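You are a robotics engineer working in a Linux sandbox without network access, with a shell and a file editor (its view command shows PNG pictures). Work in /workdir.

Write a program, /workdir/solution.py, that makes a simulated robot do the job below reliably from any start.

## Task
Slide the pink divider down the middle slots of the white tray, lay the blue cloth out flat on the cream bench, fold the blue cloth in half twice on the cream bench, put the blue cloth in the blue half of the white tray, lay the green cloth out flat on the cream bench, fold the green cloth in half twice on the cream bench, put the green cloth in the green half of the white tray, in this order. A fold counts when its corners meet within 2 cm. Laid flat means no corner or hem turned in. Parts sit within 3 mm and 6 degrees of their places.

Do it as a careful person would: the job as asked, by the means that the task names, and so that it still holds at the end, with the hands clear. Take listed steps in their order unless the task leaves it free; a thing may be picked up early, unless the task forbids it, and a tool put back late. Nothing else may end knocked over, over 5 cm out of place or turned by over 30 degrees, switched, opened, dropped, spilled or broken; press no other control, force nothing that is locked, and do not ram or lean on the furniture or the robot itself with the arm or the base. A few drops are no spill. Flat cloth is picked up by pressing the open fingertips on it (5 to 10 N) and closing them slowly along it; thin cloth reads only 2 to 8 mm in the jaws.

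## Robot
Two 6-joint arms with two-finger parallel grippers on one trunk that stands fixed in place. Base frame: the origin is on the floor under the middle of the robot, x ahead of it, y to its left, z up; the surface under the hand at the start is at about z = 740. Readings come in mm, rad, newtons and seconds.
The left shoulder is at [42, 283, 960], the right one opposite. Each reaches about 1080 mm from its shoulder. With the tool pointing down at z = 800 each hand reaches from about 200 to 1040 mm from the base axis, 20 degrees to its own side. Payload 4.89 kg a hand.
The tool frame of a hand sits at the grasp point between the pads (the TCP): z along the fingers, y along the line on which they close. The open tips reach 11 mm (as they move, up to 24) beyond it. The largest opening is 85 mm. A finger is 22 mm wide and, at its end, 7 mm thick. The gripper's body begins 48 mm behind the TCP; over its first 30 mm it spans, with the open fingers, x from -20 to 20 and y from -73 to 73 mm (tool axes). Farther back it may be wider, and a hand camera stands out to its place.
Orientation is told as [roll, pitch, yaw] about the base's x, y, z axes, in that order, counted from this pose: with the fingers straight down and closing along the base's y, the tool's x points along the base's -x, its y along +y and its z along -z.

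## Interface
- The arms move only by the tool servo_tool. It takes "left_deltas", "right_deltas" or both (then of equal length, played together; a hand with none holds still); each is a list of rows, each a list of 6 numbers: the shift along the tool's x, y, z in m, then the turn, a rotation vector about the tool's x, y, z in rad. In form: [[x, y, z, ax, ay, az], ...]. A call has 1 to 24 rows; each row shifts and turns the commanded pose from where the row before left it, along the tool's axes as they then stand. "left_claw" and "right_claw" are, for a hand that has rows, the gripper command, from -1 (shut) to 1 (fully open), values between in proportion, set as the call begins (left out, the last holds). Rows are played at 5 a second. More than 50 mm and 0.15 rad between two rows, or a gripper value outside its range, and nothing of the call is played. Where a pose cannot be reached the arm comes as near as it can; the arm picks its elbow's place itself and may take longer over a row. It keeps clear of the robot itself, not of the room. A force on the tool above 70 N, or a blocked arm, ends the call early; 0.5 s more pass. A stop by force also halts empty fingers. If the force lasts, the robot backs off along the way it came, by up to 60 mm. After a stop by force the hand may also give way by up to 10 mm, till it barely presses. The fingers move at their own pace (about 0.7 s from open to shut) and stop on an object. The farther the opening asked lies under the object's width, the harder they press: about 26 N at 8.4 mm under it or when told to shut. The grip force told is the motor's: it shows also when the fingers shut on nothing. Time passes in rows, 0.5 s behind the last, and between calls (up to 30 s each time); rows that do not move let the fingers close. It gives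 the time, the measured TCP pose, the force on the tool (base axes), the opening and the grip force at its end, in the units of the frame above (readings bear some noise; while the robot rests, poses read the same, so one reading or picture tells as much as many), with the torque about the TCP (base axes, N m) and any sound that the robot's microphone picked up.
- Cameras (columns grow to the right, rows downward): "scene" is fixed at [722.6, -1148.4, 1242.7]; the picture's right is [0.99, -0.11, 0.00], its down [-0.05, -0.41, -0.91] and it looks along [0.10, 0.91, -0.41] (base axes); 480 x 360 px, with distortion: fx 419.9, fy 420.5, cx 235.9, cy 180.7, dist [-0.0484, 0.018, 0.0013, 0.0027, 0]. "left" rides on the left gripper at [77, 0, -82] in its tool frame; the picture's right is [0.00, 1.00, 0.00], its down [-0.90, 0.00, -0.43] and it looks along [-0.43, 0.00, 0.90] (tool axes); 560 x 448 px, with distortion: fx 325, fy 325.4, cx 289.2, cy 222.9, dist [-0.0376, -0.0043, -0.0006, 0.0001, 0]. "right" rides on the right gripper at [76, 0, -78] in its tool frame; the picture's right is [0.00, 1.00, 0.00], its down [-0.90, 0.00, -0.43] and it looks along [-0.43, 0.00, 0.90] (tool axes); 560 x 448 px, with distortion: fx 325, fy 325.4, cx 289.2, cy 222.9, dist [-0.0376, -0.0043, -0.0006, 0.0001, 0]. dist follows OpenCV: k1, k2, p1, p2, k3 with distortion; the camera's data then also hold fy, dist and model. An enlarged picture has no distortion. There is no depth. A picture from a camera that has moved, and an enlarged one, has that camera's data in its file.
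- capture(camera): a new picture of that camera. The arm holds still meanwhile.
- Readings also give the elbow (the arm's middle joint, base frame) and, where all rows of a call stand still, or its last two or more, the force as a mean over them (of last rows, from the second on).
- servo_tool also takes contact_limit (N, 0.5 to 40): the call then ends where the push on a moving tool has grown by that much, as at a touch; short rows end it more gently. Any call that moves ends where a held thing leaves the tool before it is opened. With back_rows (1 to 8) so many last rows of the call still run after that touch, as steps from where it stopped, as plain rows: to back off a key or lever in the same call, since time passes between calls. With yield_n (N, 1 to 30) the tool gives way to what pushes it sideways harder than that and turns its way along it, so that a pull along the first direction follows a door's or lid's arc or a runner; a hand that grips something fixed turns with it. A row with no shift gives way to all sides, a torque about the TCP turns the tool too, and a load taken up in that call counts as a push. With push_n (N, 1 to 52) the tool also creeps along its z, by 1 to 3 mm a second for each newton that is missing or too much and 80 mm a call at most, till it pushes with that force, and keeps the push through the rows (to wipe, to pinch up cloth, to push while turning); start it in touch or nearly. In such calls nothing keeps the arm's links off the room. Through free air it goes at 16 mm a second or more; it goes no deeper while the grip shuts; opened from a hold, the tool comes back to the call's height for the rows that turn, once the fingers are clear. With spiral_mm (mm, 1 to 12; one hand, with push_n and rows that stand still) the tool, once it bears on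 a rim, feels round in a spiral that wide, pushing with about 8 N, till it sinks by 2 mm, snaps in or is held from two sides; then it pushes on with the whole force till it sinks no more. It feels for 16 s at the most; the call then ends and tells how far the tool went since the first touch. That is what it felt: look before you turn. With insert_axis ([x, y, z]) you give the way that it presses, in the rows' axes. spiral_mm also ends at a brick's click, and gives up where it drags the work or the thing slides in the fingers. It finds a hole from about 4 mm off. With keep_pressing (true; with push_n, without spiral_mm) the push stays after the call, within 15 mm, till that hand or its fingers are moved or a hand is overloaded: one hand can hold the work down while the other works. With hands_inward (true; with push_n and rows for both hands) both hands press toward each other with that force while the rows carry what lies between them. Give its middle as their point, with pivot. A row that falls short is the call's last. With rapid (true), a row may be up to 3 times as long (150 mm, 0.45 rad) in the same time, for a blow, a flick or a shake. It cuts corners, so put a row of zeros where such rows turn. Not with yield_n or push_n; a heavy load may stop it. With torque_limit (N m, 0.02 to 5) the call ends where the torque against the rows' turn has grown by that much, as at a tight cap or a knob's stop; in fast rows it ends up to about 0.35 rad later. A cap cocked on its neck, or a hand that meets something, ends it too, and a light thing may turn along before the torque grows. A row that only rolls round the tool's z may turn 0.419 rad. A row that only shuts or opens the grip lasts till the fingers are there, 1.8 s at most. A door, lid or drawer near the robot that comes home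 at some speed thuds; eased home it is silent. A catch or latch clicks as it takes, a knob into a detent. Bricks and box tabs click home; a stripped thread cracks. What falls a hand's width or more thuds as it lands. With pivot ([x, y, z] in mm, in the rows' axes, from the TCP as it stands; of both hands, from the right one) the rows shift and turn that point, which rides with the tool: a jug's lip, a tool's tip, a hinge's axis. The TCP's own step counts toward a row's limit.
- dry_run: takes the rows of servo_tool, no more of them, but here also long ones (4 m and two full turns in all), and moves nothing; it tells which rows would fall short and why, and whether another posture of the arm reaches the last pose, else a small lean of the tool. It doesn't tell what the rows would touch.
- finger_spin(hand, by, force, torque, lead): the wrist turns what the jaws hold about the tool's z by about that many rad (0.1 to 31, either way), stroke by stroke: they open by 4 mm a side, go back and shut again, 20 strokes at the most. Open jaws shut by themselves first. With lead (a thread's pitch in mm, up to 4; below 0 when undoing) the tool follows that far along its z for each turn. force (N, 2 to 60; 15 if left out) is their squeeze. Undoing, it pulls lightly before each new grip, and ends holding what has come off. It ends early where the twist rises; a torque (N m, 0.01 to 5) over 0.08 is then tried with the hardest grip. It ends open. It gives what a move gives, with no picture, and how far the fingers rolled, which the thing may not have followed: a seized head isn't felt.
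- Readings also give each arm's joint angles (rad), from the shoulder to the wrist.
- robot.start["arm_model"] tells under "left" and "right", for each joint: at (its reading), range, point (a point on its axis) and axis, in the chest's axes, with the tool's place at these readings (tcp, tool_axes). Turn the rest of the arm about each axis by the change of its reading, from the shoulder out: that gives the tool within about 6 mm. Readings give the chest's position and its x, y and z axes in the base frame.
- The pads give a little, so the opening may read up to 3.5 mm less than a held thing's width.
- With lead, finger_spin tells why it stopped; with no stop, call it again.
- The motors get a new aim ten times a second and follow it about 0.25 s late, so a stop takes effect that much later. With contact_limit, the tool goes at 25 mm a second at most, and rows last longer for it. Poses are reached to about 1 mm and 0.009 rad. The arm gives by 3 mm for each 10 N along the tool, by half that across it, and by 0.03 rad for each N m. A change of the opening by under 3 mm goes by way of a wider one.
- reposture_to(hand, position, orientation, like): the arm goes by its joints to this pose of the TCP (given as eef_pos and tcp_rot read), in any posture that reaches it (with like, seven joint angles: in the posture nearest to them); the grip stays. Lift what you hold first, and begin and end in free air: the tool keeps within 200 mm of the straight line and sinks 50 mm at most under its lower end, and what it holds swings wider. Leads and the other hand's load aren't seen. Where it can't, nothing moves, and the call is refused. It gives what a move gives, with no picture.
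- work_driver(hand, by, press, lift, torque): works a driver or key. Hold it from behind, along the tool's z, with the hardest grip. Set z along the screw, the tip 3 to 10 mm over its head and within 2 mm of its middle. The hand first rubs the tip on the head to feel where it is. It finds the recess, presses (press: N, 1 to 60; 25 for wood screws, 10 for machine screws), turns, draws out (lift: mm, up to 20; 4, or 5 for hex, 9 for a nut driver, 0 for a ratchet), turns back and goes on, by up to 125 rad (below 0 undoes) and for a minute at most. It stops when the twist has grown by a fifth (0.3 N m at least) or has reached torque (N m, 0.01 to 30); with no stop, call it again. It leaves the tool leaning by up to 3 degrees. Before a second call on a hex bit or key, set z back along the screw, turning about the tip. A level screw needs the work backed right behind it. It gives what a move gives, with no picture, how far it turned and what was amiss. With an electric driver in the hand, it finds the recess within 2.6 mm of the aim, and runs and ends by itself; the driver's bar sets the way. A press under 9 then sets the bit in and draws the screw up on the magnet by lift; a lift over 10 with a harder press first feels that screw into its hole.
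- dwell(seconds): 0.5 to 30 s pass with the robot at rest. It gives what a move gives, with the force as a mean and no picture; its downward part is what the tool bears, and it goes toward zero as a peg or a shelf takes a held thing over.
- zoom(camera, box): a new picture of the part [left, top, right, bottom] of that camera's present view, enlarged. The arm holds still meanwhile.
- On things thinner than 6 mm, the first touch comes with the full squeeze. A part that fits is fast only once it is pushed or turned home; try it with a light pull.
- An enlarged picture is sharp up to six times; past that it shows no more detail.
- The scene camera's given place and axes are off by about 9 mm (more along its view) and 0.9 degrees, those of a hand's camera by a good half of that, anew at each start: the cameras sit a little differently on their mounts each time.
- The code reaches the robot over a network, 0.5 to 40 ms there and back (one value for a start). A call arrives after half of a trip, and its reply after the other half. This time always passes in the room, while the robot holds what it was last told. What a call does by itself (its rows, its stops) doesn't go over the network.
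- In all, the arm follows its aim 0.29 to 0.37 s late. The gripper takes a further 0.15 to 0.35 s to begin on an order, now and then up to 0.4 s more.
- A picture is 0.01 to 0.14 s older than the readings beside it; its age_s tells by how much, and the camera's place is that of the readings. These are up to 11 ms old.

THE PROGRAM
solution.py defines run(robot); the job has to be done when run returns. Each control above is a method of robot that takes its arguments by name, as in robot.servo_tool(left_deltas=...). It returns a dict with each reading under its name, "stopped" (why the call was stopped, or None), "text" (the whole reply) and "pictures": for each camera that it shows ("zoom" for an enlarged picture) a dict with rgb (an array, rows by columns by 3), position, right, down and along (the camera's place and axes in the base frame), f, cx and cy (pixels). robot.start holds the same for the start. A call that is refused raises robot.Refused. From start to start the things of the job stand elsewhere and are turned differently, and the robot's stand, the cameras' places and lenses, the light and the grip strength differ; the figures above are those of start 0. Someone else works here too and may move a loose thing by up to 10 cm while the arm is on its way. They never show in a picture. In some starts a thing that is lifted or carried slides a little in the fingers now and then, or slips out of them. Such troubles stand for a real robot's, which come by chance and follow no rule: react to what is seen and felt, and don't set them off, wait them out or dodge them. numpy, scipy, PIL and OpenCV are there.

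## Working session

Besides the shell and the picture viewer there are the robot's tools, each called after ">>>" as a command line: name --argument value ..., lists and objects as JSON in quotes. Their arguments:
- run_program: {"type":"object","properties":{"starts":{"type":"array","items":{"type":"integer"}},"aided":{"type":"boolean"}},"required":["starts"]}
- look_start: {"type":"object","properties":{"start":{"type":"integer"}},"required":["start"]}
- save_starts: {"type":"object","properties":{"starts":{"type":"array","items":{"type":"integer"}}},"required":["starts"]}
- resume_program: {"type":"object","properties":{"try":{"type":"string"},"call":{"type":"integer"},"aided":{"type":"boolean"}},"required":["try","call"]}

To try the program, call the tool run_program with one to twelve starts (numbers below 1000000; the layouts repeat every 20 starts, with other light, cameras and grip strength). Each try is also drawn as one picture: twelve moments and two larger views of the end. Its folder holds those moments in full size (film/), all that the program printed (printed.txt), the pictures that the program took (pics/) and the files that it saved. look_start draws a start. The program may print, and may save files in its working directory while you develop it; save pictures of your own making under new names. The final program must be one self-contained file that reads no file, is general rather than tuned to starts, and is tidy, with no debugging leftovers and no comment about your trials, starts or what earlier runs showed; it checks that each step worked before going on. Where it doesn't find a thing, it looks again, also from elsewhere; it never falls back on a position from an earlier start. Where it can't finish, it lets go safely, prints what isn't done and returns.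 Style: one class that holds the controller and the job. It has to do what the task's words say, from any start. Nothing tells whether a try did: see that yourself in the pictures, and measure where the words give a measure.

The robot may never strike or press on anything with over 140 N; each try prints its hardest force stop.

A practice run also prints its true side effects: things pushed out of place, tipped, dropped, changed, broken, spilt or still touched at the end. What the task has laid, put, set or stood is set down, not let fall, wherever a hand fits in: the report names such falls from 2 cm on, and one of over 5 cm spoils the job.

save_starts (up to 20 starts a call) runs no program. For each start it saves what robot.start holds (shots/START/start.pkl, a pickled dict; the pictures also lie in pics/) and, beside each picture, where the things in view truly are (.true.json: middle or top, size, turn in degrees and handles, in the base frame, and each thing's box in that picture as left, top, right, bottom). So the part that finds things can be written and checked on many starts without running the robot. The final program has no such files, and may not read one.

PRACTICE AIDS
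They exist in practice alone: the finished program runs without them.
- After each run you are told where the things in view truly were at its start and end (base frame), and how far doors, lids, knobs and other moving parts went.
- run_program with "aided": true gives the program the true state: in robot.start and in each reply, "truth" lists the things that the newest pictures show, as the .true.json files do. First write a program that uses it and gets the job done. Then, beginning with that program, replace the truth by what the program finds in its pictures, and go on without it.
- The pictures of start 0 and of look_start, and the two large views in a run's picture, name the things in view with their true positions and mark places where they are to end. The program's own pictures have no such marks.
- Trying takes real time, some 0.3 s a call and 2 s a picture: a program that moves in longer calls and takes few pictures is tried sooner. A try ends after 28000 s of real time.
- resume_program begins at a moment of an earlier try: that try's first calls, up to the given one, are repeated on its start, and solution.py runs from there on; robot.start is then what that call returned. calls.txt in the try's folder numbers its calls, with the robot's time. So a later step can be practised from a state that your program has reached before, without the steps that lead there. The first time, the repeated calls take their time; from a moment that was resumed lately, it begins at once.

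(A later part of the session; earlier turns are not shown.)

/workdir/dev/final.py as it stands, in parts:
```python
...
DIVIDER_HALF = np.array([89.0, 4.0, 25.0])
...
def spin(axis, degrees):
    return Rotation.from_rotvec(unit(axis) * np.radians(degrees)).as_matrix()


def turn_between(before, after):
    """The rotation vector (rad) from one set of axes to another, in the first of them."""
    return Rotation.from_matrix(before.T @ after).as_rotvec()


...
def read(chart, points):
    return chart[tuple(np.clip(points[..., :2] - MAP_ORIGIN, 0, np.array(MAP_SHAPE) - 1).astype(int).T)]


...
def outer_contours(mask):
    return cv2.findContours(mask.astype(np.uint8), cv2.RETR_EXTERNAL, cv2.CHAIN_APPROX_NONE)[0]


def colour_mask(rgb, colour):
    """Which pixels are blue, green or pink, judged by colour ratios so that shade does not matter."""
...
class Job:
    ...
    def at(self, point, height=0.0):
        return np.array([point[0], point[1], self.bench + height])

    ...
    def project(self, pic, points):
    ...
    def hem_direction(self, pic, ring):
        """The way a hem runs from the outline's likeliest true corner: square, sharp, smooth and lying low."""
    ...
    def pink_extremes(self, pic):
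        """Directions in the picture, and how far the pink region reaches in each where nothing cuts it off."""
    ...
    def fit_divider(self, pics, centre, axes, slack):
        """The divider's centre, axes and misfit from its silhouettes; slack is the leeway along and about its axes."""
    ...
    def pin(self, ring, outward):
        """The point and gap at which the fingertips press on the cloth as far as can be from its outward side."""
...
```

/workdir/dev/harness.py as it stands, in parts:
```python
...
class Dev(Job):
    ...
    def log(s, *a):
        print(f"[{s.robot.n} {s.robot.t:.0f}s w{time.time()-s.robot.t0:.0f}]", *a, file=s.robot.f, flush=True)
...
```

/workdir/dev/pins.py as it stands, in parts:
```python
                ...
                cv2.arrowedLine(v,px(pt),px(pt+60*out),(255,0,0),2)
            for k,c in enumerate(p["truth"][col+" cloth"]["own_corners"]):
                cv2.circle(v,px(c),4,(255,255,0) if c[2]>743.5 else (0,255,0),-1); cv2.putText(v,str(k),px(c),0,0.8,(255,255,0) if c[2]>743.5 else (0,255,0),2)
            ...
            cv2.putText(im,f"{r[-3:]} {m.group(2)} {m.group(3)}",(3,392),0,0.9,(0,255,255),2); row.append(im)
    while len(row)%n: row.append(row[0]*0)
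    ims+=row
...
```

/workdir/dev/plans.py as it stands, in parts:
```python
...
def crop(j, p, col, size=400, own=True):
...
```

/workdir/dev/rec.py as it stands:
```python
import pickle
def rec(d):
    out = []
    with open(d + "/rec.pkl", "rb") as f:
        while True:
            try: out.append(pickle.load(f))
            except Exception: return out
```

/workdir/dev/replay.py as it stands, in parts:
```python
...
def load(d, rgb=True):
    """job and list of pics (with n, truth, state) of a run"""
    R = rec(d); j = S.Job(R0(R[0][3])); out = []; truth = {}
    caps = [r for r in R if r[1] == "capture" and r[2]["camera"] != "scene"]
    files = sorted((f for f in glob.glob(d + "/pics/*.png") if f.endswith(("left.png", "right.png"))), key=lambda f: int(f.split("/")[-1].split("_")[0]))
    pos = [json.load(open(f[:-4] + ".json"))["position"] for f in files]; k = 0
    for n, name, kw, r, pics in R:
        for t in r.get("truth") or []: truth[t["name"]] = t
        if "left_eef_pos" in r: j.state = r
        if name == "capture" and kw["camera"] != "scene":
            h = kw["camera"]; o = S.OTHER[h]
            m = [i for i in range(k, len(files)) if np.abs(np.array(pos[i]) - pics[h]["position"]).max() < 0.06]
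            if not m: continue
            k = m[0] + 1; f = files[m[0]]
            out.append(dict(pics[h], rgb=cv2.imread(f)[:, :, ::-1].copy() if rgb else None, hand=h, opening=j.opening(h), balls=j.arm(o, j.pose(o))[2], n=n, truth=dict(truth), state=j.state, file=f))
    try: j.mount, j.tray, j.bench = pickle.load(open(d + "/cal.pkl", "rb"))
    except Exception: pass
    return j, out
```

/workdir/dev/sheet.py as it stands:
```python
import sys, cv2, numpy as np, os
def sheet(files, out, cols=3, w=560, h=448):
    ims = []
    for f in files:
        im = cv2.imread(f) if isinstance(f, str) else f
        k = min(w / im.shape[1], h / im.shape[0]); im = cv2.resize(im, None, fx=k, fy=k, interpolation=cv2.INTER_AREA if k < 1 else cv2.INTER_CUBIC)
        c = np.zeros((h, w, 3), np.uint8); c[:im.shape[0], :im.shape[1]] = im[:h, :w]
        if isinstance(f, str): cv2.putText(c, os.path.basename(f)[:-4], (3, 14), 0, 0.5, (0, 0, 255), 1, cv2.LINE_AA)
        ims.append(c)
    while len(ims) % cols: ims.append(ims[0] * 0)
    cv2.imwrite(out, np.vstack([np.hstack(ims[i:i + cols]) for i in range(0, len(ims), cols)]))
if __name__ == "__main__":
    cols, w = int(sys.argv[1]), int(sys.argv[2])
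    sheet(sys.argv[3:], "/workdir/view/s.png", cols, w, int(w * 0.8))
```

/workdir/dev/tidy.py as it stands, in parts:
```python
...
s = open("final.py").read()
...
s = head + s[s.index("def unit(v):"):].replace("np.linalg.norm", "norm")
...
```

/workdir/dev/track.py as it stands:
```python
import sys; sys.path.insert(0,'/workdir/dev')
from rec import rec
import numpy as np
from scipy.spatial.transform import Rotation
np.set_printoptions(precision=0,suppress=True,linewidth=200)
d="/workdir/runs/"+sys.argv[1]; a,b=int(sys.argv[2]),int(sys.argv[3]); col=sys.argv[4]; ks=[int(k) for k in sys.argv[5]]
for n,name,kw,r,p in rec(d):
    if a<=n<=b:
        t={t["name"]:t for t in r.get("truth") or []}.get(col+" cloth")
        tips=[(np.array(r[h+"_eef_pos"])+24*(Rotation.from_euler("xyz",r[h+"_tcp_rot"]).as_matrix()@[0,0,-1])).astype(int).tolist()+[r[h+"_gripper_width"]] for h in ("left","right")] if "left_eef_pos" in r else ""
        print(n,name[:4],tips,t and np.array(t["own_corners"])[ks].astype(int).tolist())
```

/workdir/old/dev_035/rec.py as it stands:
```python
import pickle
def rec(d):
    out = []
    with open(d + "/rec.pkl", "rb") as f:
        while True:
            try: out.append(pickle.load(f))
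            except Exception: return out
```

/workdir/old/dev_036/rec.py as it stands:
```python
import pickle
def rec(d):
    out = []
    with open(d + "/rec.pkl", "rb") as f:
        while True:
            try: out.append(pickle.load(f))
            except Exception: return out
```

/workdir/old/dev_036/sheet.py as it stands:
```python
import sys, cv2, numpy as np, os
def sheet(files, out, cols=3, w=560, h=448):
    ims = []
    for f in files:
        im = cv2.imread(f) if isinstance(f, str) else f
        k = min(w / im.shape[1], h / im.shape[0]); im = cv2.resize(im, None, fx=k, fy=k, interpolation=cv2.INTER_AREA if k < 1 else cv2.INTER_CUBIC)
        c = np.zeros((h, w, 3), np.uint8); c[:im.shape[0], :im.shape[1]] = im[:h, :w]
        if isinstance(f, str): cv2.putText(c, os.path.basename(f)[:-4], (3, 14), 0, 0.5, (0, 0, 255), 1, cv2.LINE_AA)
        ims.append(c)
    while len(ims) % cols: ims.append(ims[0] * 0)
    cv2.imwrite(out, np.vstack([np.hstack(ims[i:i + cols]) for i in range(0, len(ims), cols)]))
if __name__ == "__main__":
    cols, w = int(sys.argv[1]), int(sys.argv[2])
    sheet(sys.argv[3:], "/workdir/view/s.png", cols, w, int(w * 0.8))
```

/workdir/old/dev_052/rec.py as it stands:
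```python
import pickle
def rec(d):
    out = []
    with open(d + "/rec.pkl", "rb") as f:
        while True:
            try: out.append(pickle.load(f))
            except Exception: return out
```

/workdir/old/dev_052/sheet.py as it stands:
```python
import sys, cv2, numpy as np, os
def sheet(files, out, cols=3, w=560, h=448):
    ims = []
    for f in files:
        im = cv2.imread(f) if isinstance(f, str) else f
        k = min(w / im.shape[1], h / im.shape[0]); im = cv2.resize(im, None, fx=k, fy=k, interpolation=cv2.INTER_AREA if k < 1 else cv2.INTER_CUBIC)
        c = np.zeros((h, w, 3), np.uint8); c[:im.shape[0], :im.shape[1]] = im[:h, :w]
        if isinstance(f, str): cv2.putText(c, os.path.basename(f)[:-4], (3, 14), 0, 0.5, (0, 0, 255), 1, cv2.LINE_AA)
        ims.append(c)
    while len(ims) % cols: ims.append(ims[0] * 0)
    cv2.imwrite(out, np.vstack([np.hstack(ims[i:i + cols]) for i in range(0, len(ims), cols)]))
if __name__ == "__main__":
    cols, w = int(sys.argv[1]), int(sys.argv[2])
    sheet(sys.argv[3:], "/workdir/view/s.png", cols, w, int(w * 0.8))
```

View /workdir/view/s.png

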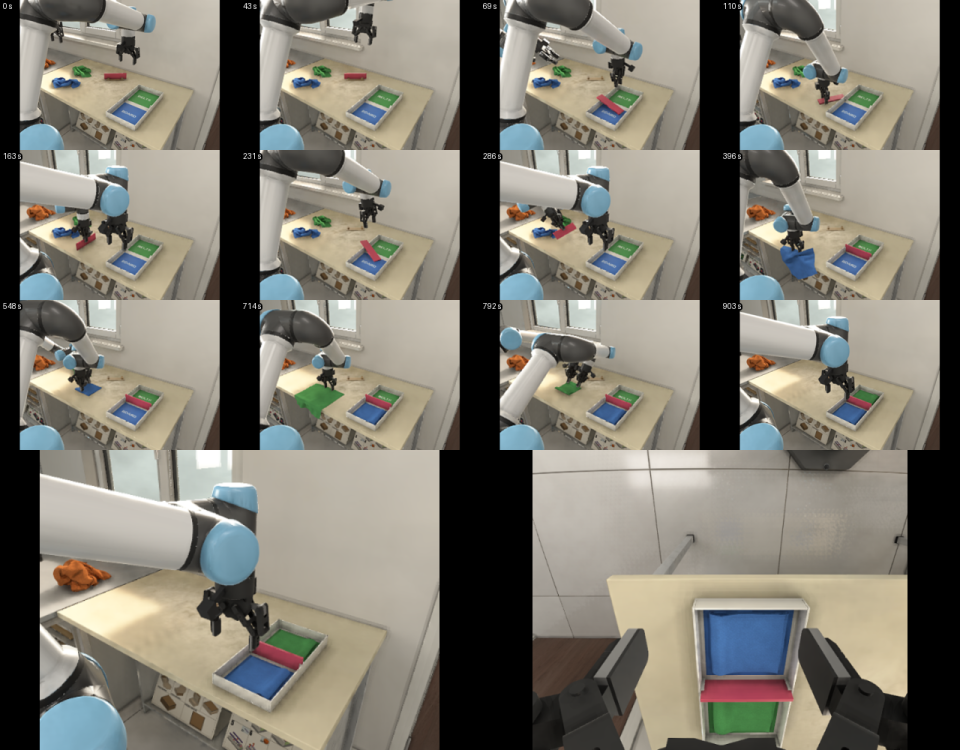

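```bash
cd /workdir/dev; cat > t12.py <<'E'
import sys,glob; sys.path.insert(0,'/workdir/dev')
from replay import *
from sheet import sheet
from multiprocessing import Pool
np.set_printoptions(precision=1,suppress=True,linewidth=200)
def one(d):
    j,pics=load(d); out=[]
    for k,p in enumerate(pics):
        if abs(p["opening"]-50)<1.5 and len(out)<2:
            t=p["truth"]["pink divider"]
            c,a,m=j.fit_divider(pics[k-2:k],j.at(t["centre"],28.5),S.spin(S.UP,t["yaw"]),[30,30,3,1,1,15])
            c2,a2,m2=j.fit_divider([p],c,a,[4,4,.1,.1,.1,2])
            out.append(f"{(c-t['centre'])@a} {m:.1f} -> {((c2-c)@a)[:2]} {m2:.1f}")
    return d[-3:]+" "+" | ".join(out)
if __name__=="__main__":
    print("\n".join(Pool(8).map(one,sorted(glob.glob("/workdir/runs/064_*")+glob.glob("/workdir/runs/059_*")+glob.glob("/workdir/runs/053_start213")))))
    j,p=load("/workdir/runs/064_start244"); ims=[q["rgb"][...,::-1] for q in p[-2:]]; print(p[-1]["truth"]["pink divider"],p[-1]["truth"]["wooden stand"])
    j,p=load("/workdir/runs/064_start237"); q=[q for q in p if q["n"]==32][0]; im=q["rgb"][...,::-1].copy(); m=S.colour_mask(q["rgb"],"pink"); cv2.drawContours(im,S.outer_contours(m),-1,(0,255,0),1)
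    sheet(ims+[im],"/workdir/view/s.png",3,560,448)
E
python3 t12.py
```

```text
213 [ 0.1  0.9 -0.6] 0.3 -> [-0.3 -0.9] 0.3 | [ 0.  -0.1 -0.8] 0.3 -> [11.1  2.2] 3.9
224 [-1.   0.9 -1. ] 0.3 -> [ 0. -1.] 0.3
225 [ 0.5 -0.2 -0.2] 0.3 -> [-0.4  0.2] 0.3
226 [ 0.5  0.2 -1.2] 0.2 -> [ 0.3 -0.3] 0.3
227 [ 0.1 -0.4 -0.5] 0.2 -> [0.8 0. ] 0.3
228 [-0.3 -0.1 -0.7] 0.3 -> [0.4 0.2] 0.3
229 [ 0.1 -0.3 -0.4] 0.3 -> [-0.3 -0.6] 0.4
230 [-0.2  0.2 -1.1] 0.2 -> [2.  0.1] 0.3
231 [ 0.8  0.5 -1.1] 0.3 -> [-0.4 -0.4] 0.3
232 [-0.8 -0.1 -0.8] 0.2 -> [-0.4 -0. ] 0.4
233 [ 0.3  0.4 -2.5] 0.3 -> [-0.3 -0.5] 0.3
234 [-0.1  0.4 -1.2] 0.3 -> [-0.7 -0.3] 0.4
235 [-0.3  0.5 -0.2] 0.3 -> [0.4 0.1] 0.5
236 [ 0.9 -0.4 -0.4] 0.2 -> [-0.3  0.7] 0.3
237 [ 1.3 -1.3 -1.5] 0.7 -> [11.1 -2.2] 11.5 | [ 0.8 -1.7 -0.1] 0.7 -> [ 3.  -1.9] 0.5
238 [-0.4 -0.5 -0.8] 0.2 -> [0.7 0.6] 0.4
239 [ 0.9 -0.9 -0.7] 0.2 -> [-0.2  0.5] 0.4
240 [-1.4  0.8 -2.6] 0.4 -> [10.  -1.5] 9.4 | [-0.8  0.5 -1.5] 0.4 -> [ 9.6 -0.9] 10.8
241 [ 0.3  0.7 -0.6] 0.2 -> [ 0.3 -0.1] 0.4
242 [-0.3  0.4 -0.7] 0.2 -> [ 0.1 -0. ] 0.3 | [-0.1 -0.5 -1.1] 0.3 -> [0.5 0.3] 0.4
243 [-0.3  1.  -2.2] 0.3 -> [-2.2 -0.6] 0.3
244 [-1.2  1.1 -2.1] 0.3 -> [-0.2 -1.4] 0.3
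245 [-0.9  1.  -0.9] 0.3 -> [ 0.1 -0.8] 0.3 | [-0.1 -0.9 -0.5] 0.3 -> [-0.5 -0.1] 0.4
246 [ 0.5 -0.7 -0.3] 0.2 -> [0.5 0.1] 0.3
247 [ 0.8  0.6 -0.4] 0.2 -> [-0.4  0.3] 0.4
{'name': 'pink divider', 'centre': [938.0, -138.0, 754.0], 'size': [178.0, 8.0, 50.0], 'yaw': -115.0, 'tilt': 114, 'foot_top_z': [740.0, 767.0]} {'name': 'wooden stand', 'centre': [908.0, -119.0, 749.0], 'size': [140.0, 50.0, 18.0], 'yaw': -115.0, 'tilt': 0, 'foot_top_z': [740.0, 758.0]}
```

View /workdir/view/s.png

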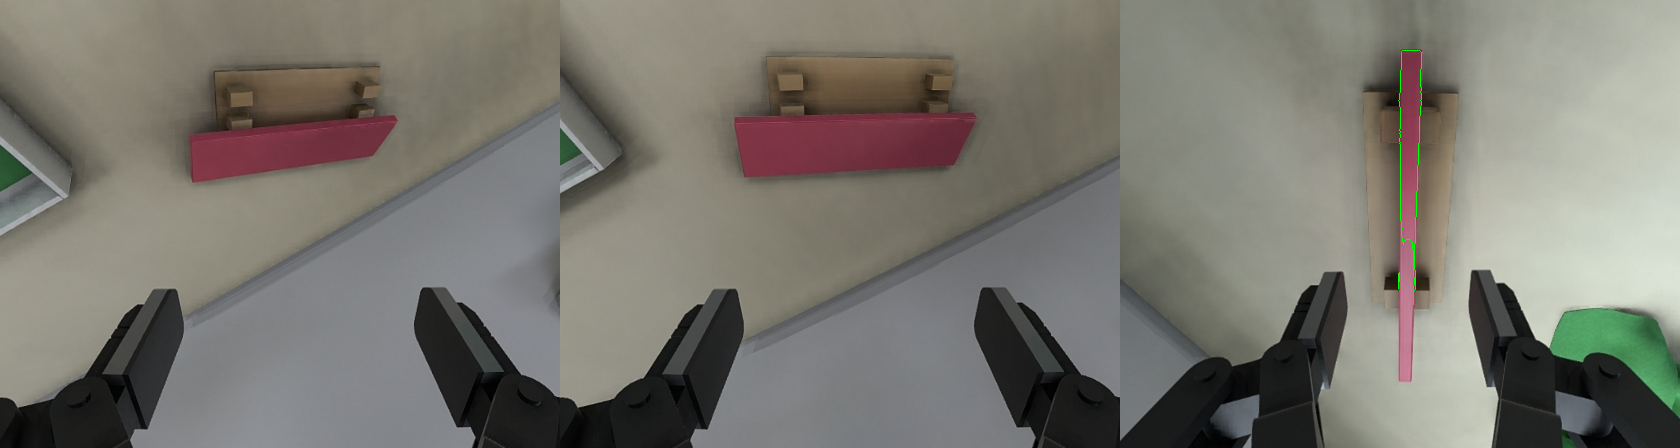

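```bash
cd /workdir/dev; cat > t13.py <<'E'
import sys,glob,os; sys.path.insert(0,'/workdir/dev')
from replay import *
from multiprocessing import Pool
np.set_printoptions(precision=2,suppress=True,linewidth=200)
def masks(k):
    def f(rgb,colour):
        r, g, b = np.moveaxis(np.log(cv2.GaussianBlur(rgb.astype(np.float32), (0, 0), 0.7) + 4), 2, 0)
        return [(r-g>0.5)&(b-g>-0.1),(r-g>0.35)&(b-g>-0.05),(r-g>0.25)&(b-g>0.04),(r-g>0.5)&(b-g>-0.1)|(r-g>0.25)&(b-g>0.06),(r-g>0.5)&(b-g>-0.1)|(r-g>0.3)&(b-g>0.1),(r-g>0.5)&(b-g>-0.1)|(r-g>0.25)&(b-g>0.06)&(r>np.log(160))][k]
    return f
def one(d):
    j,pics=load(d); out=[]
    for k,p in enumerate(pics):
        if abs(p["opening"]-50)<1.5:
            t=p["truth"]["pink divider"]; h=pics[k+1]; th=h["truth"]["pink divider"]
            for v in range(6):
                S.colour_mask=masks(v)
                c,a,m=j.fit_divider(pics[k-2:k],j.at(t["centre"],28.5),S.spin(S.UP,t["yaw"]),[30,30,3,1,1,15])
                dirs,reach=j.pink_extremes(p); o=reach-(j.project(p,c+S.BOX*S.DIVIDER_HALF@a.T)@dirs.T).max(0)
                e=[np.nan]*4
                if th["centre"][2]>850:
                    a0=S.spin(S.UP,th["yaw"]); c2,a2,m2=j.fit_divider([h],np.array(th["centre"]),a0,[10,.3,10,.1,10,.3]); e=[*((c2-th["centre"])@a0)[::2],np.degrees(S.turn_between(a0,a2)[1]),m2]
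                out.append([*((c-t['centre'])@a),m,o.max(),o.min(),*e])
            return out
if __name__=="__main__":
    R=np.array([r for r in Pool(8).map(one,sum((glob.glob(f"/workdir/runs/{n}_*") for n in ("064","059","053","052")),[])) if r]); print(R.shape)
    for v in range(6): print(v,"mean",np.nanmean(R[:,v],0),"\n  sd",np.nanstd(R[:,v],0),"\n  max",np.nanmax(np.abs(R[:,v]),0))
E
python3 t13.py
```

```text
(48, 6, 10)
0 mean [-0.    0.16 -1.03  0.27  1.05 -7.51  0.02 -0.42  0.04  0.27] 
  sd [ 0.6   0.61  0.7   0.09  1.43 14.39  0.63  0.56  0.55  0.05] 
  max [ 1.38  1.53  2.91  0.75  5.36 79.65  1.61  2.06  1.93  0.46]
1 mean [-0.03  0.25 -0.82  0.28  1.06 -4.01  0.11 -0.34  0.09  0.27] 
  sd [0.52 0.54 0.65 0.05 1.09 1.32 0.65 0.57 0.57 0.05] 
  max [1.07 1.36 2.65 0.41 3.97 6.92 1.92 2.01 2.1  0.41]
2 mean [ 0.01  0.99 -1.93  0.34  2.55 -6.24  0.44 -0.37 -0.04  0.29] 
  sd [ 1.    1.39  3.75  0.26 10.72  5.57  0.72  0.58  0.56  0.05] 
  max [ 5.63  9.5  27.03  2.09 75.27 36.17  2.49  1.9   2.08  0.43]
3 mean [-0.05  0.2  -0.96  0.26  0.99 -4.59  0.31 -0.51  0.1   0.27] 
  sd [0.58 0.54 0.61 0.05 1.27 2.61 0.64 0.59 0.56 0.05] 
  max [ 1.47  1.15  2.29  0.41  4.5  19.77  1.83  2.16  2.02  0.37]
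4 mean [-0.03  0.16 -0.97  0.26  0.98 -4.64  0.22 -0.54  0.1   0.26] 
  sd [0.55 0.6  0.61 0.06 1.25 2.6  0.63 0.58 0.56 0.05] 
  max [ 1.22  2.    2.68  0.44  4.62 19.66  1.73  2.27  2.02  0.44]
5 mean [-0.04  0.2  -0.97  0.26  0.94 -4.58  0.04 -0.41  0.05  0.27] 
  sd [0.57 0.54 0.6  0.05 1.22 2.61 0.66 0.57 0.55 0.05] 
  max [ 1.39  1.1   2.29  0.43  4.7  19.66  1.66  2.06  1.93  0.46]
```

```bash
cd /workdir/dev; cat > t14.py <<'E'
import sys,glob,os; sys.path.insert(0,'/workdir/dev')
from replay import *
from multiprocessing import Pool
def one(d):
    j,pics=load(d); out=[]
    for p in pics[:40]:
        if "pink divider" not in p["truth"] or d.endswith("242"): continue
        t=p["truth"]["pink divider"]; 
        if t["centre"][2]>800: continue
        hull=cv2.convexHull(j.project(p,np.array(t["centre"])+S.BOX*[110,50,50]@S.spin(S.UP,t["yaw"]).T).astype(np.int32))
        r, g, b = np.moveaxis(np.log(cv2.GaussianBlur(p["rgb"].astype(np.float32), (0, 0), 0.7) + 4), 2, 0); o=[]
        for m in ((r-g>0.5)&(b-g>-0.1),(r-g>0.35)&(b-g>-0.05),(r-g>0.5)&(b-g>-0.1)|(r-g>0.3)&(b-g>0)&(r>np.log(140))):
            m=m.astype(np.uint8); cv2.fillPoly(m,[hull],0); o.append(max([cv2.contourArea(c) for c in S.outer_contours(m)],default=0))
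        out.append(o)
    return np.max(out,0) if out else [0,0,0]
if __name__=="__main__":
    R=np.array(Pool(8).map(one,sum((glob.glob(f"/workdir/runs/{n}_*") for n in ("064","059","053","052")),[]))); print(np.sort(R,0)[-6:].T)
E
python3 t14.py
```

```text
[[ 0.   0.   0.   0.   1.  23.5]
 [ 1.   1.   1.   3.   7.  10.5]
 [ 0.   0.   0.   0.   1.  23.5]]
```

```bash
cd /workdir/dev; grep -n "" ../runs/064_start236/log.txt | sed -n '/\*green/,$p' | grep -E "quad|TRUE|TROUBLE|pinched" | sed -n '10,22p;48,66p' | cut -c1-170; python3 - <<'E'
import sys,re; sys.path.insert(0,'/workdir/dev')
from replay import *
from sheet import sheet
from plans import crop
j,pics=load("/workdir/runs/064_start236"); ims=[]
for p in pics:
    if (280<p["n"]<=334 or 500<p["n"]<=632) and p["position"][2]>1000:
        im=crop(j,p,"green",360); cv2.putText(im,str(p["n"]),(3,350),0,1,(0,255,255),2); ims.append(im)
print(len(ims)); sheet(ims[:16],"/workdir/view/s.png",8,236,236)
E
```

```text
51:[309 475s w1246] quad [268.4 275.5 265.6 274.3] [384.9 381.6] 6.8 270
53:[318 488s w1271]   TRUE look [[705, 140, 748], [438, 137, 739], [437, -135, 732], [709, -125, 741]] 0.98 748.0 [267.2 272.1 272.3 265.1]
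54:[318 488s w1271] quad [272.4 266.3 265.6 268. ] [378.9 379.3] 6.8 0
55:[326 501s w1295] pinched l:[462.3 105.5 753. ] F[ 0.3 -0.9 -0.3] w1.5 g41.4 r:[ 459.9 -102.9  752.3] F[-0.5  0.3 -0.7] w1.5 g40.7 
56:[328 506s w1318]   TRUE  [[707, 142, 747], [697, 138, 766], [707, -127, 771], [715, -125, 741]] 0.48 772.0 [ 21.8 265.2  31.1 267.2]
57:[334 514s w1337]   TRUE look [[707, 143, 741], [702, 140, 742], [720, -128, 742], [715, -125, 741]] 0.49 773.0 [  5.9 268.6   5.9 268.1]
58:[334 514s w1337] quad [279.  269.  114.8 134.6] [302.1 299.6] 7.1 0
60:[334 514s w1337] TROUBLE the green cloth does not lie neatly sides:1077 < sides:1361 < fold:1144 < put_away:1230
61:[338 521s w1346]   TRUE look [[707, 143, 741], [702, 140, 742], [720, -128, 742], [715, -125, 741]] 0.49 773.0 [  5.9 268.6   5.9 268.1]
65:[340 524s w1351]   TRUE look [[707, 143, 741], [702, 140, 742], [720, -128, 742], [715, -125, 741]] 0.49 773.0 [  5.9 268.6   5.9 268.1]
66:[340 524s w1351] quad [276.4 137.  268.9 126. ] [303.9 301.3] 7.5 188
68:[362 556s w1455]   TRUE look [[495, 145, 742], [500, 145, 743], [775, 147, 742], [771, 143, 741]] 0.53 756.0 [  5.1 275.    5.7 276. ]
69:[362 556s w1455] quad [135.3 277.  133.4 276.9] [307.7 307.8] 3.4 193
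105:[568 872s w2414] quad [139.6 139.1 142.7 134.9] [196.6 196.6] 7.1 0
107:[602 920s w2534]   TRUE look [[721, 60, 742], [607, -32, 747], [716, 68, 741], [716, 67, 742]] 0.27 763.0 [146.6 148.    1.4   8.6]
108:[602 920s w2534] quad [137.9 137.5 141.  134.7] [195.2 194.4] 6.1 0
110:[612 941s w2581]   TRUE look [[430, -66, 732], [535, 33, 746], [439, -74, 728], [436, -73, 732]] 0.27 762.0 [145.  144.9   5.1   9.2]
111:[612 941s w2581] quad [139.2 138.5 132.5 137.8] [192.2 195.4] 6.5 0
112:[622 955s w2612] pinched r:[461.6 -29.2 753.9] F[-0.2  0.6 -0.5] w2.5 g40.8 
113:[626 966s w2677]   TRUE  [[717, -343, 789], [808, -428, 766], [713, -333, 772], [713, -339, 778]] 0.24 789.0 [126.6 134.5   8.5  12.4]
114:[632 976s w2696]   TRUE look [[715, -313, 746], [809, -428, 766], [712, -317, 745], [714, -316, 745]] 0.26 770.0 [149.9 148.9   2.2   3.3]
117:[632 976s w2696] TROUBLE the green cloth does not lie neatly in the tray put_away:1236
118:[636 983s w2707]   TRUE look [[715, -313, 746], [809, -428, 766], [712, -317, 745], [714, -316, 745]] 0.26 770.0 [149.9 148.9   2.2   3.3]
123:[649 1014s w2836]   TRUE look [[613, -10, 765], [624, -175, 746], [564, 40, 741], [665, 36, 741]] 0.35 778.0 [166.5 223.3 101.1  73.5]
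124:[649 1014s w2836] quad [177.3 139.5 196.6 140.7] [237.7 229. ] 23.8 160
126:[671 1046s w2925]   TRUE look [[669, 191, 741], [520, 115, 746], [788, 164, 741], [811, 62, 747]] 0.44 768.0 [167.3 272.5 104.7 191.9]
127:[671 1046s w2925] quad [ 90.4 263.9 175.4 260.5] [254.1 322.7] 26.5 178
129:[692 1075s w3011]   TRUE look [[800, 93, 741], [686, 221, 746], [795, -26, 741], [586, -72, 741]] 0.51 772.0 [171.5 270.  214.  270.2]
130:[692 1075s w3011] quad [317.1 193.5 133.5 187.9] [241.9 308.7] 39.1 189
132:[715 1107s w3111]   TRUE look [[726, -22, 741], [820, 117, 748], [607, -52, 741], [474, 87, 741]] 0.54 765.0 [167.9 272.  192.4 274.6]
133:[715 1107s w3111] quad [220.5 124.1 182.8 380. ] [295.1 292.6] 38.1 197
135:[737 1138s w3200]   TRUE look [[610, 13, 741], [733, -93, 748], [596, 139, 741], [752, 249, 741]] 0.54 764.0 [162.5 269.5 190.9 275.4]
18
```

View /workdir/view/s.png

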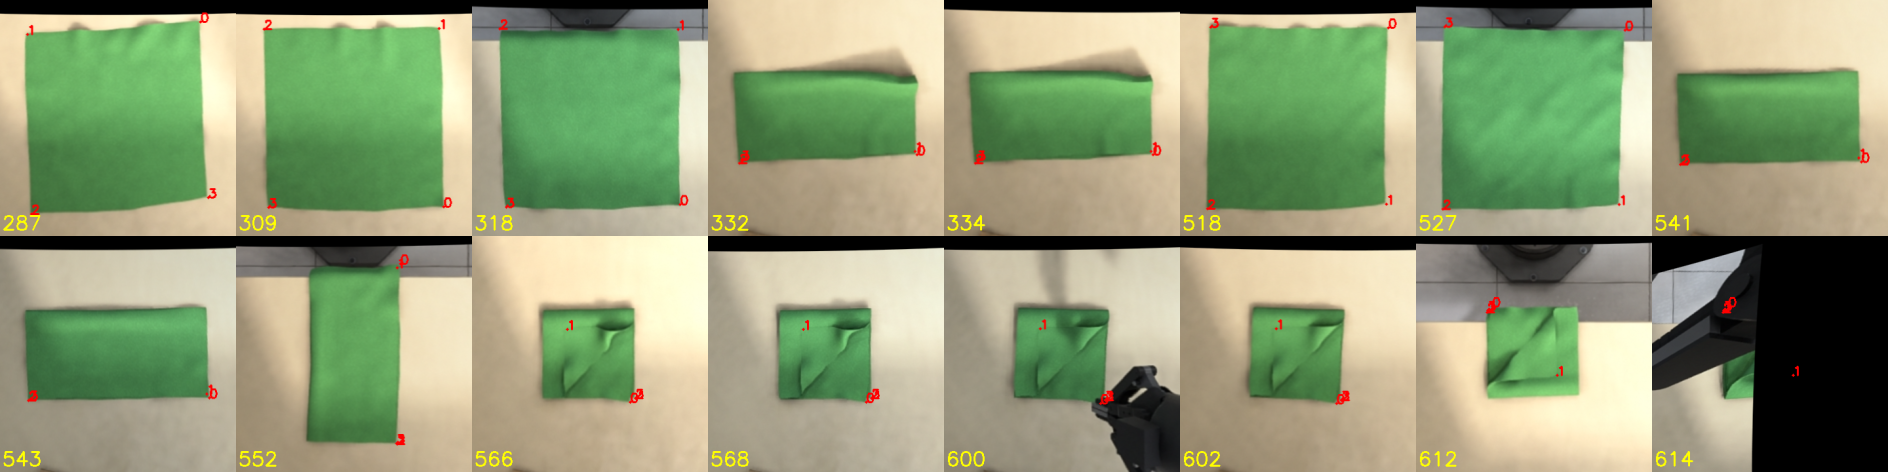

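```bash
cd /workdir/dev; sed -i 's/    while len(row)%n/    row=row[:n]\n    while len(row)%n/' pins.py; python3 pins.py 7 064_start237:green 064_start239:green 064_start243:green 059_start229:green; python3 track.py 064_start236 552 562 green 01
```

```text
552 capt  [[434, 71, 734], [440, 66, 732]]
553 serv [[472, 45, 791, 85.0], [470, -47, 787, 85.2]] [[434, 71, 734], [440, 66, 732]]
554 capt  [[434, 71, 734], [440, 66, 732]]
555 serv [[471, 45, 718, 85.0], [472, -48, 718, 85.2]] [[434, 71, 734], [440, 66, 732]]
556 serv [[493, 45, 716, 85.0], [493, -46, 719, 85.2]] [[434, 71, 734], [440, 66, 732]]
557 serv [[491, 45, 759, 85.0], [492, -45, 759, 85.2]] [[436, 70, 757], [441, 66, 752]]
558 serv [[474, 48, 760, 55.0], [475, -48, 760, 55.3]] [[439, 63, 760], [438, 64, 735]]
559 serv [[464, 46, 756, 25.2], [465, -48, 756, 25.4]] [[441, 59, 766], [437, 63, 735]]
560 serv [[461, 47, 752, 1.4], [461, -48, 752, 2.1]] [[444, 49, 772], [437, 62, 736]]
561 serv [[586, 45, 850, 1.4], [584, -52, 851, 2.1]] [[588, 46, 876], [561, -42, 770]]
562 serv [[690, 45, 756, 1.4], [687, -55, 754, 2.1]] [[705, 46, 778], [608, -35, 748]]
```

View /workdir/view/s.png

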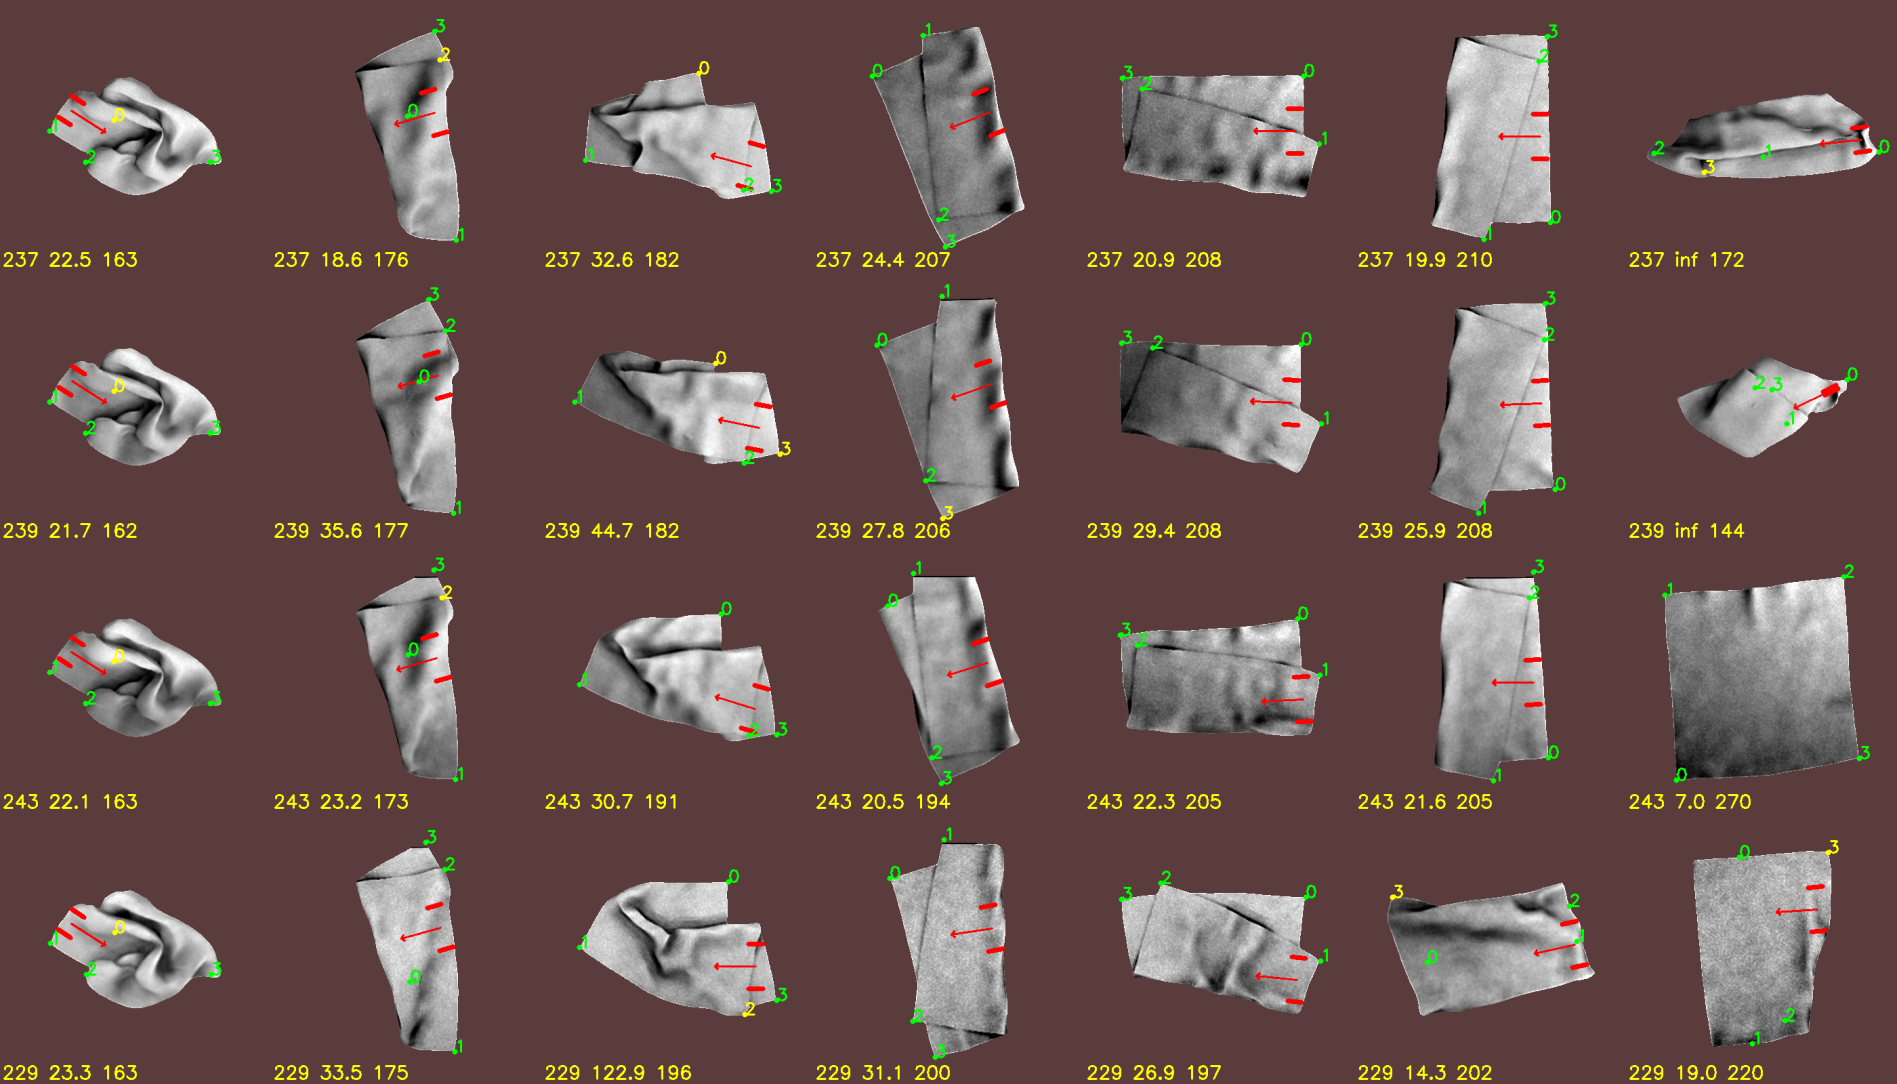

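```bash
cd /workdir/dev; python3 - <<'E'
s=open("pins.py").read()
s=s.replace("            for k,c in enumerate(","""            out=j.hem_direction(p,ring); pt,gap=j.pin(ring,out); ac=np.cross(S.UP,out)
            for s in (1,-1): cv2.line(v,px(pt+s*(gap/2+3)*ac-11*out),px(pt+s*(gap/2+3)*ac+11*out),(0,120,255),7)
            cv2.arrowedLine(v,px(pt),px(pt+60*out),(0,120,255),3)
            for k,c in enumerate(""").replace("    row=row[:n]\n    while len(row)%n: row.append(row[0]*0)","    cv2.putText(row[1],str(len(row)-1),(350,392),0,1.2,(255,255,255),3); row=row[1:2]")
open("pins2.py","w").write(s)
E
python3 pins2.py 9 $(for k in 236 237 238 239 240 241 245 246 247; do echo 064_start$k:blue; done) $(for k in 226 227 228 229 230 231 233 234 235; do echo 059_start$k:blue; done) $(for k in 238 240 241 245 246 247; do echo 064_start$k:green; done) 059_start226:green 059_start227:green 059_start234:green
```

```text
(no output)
```

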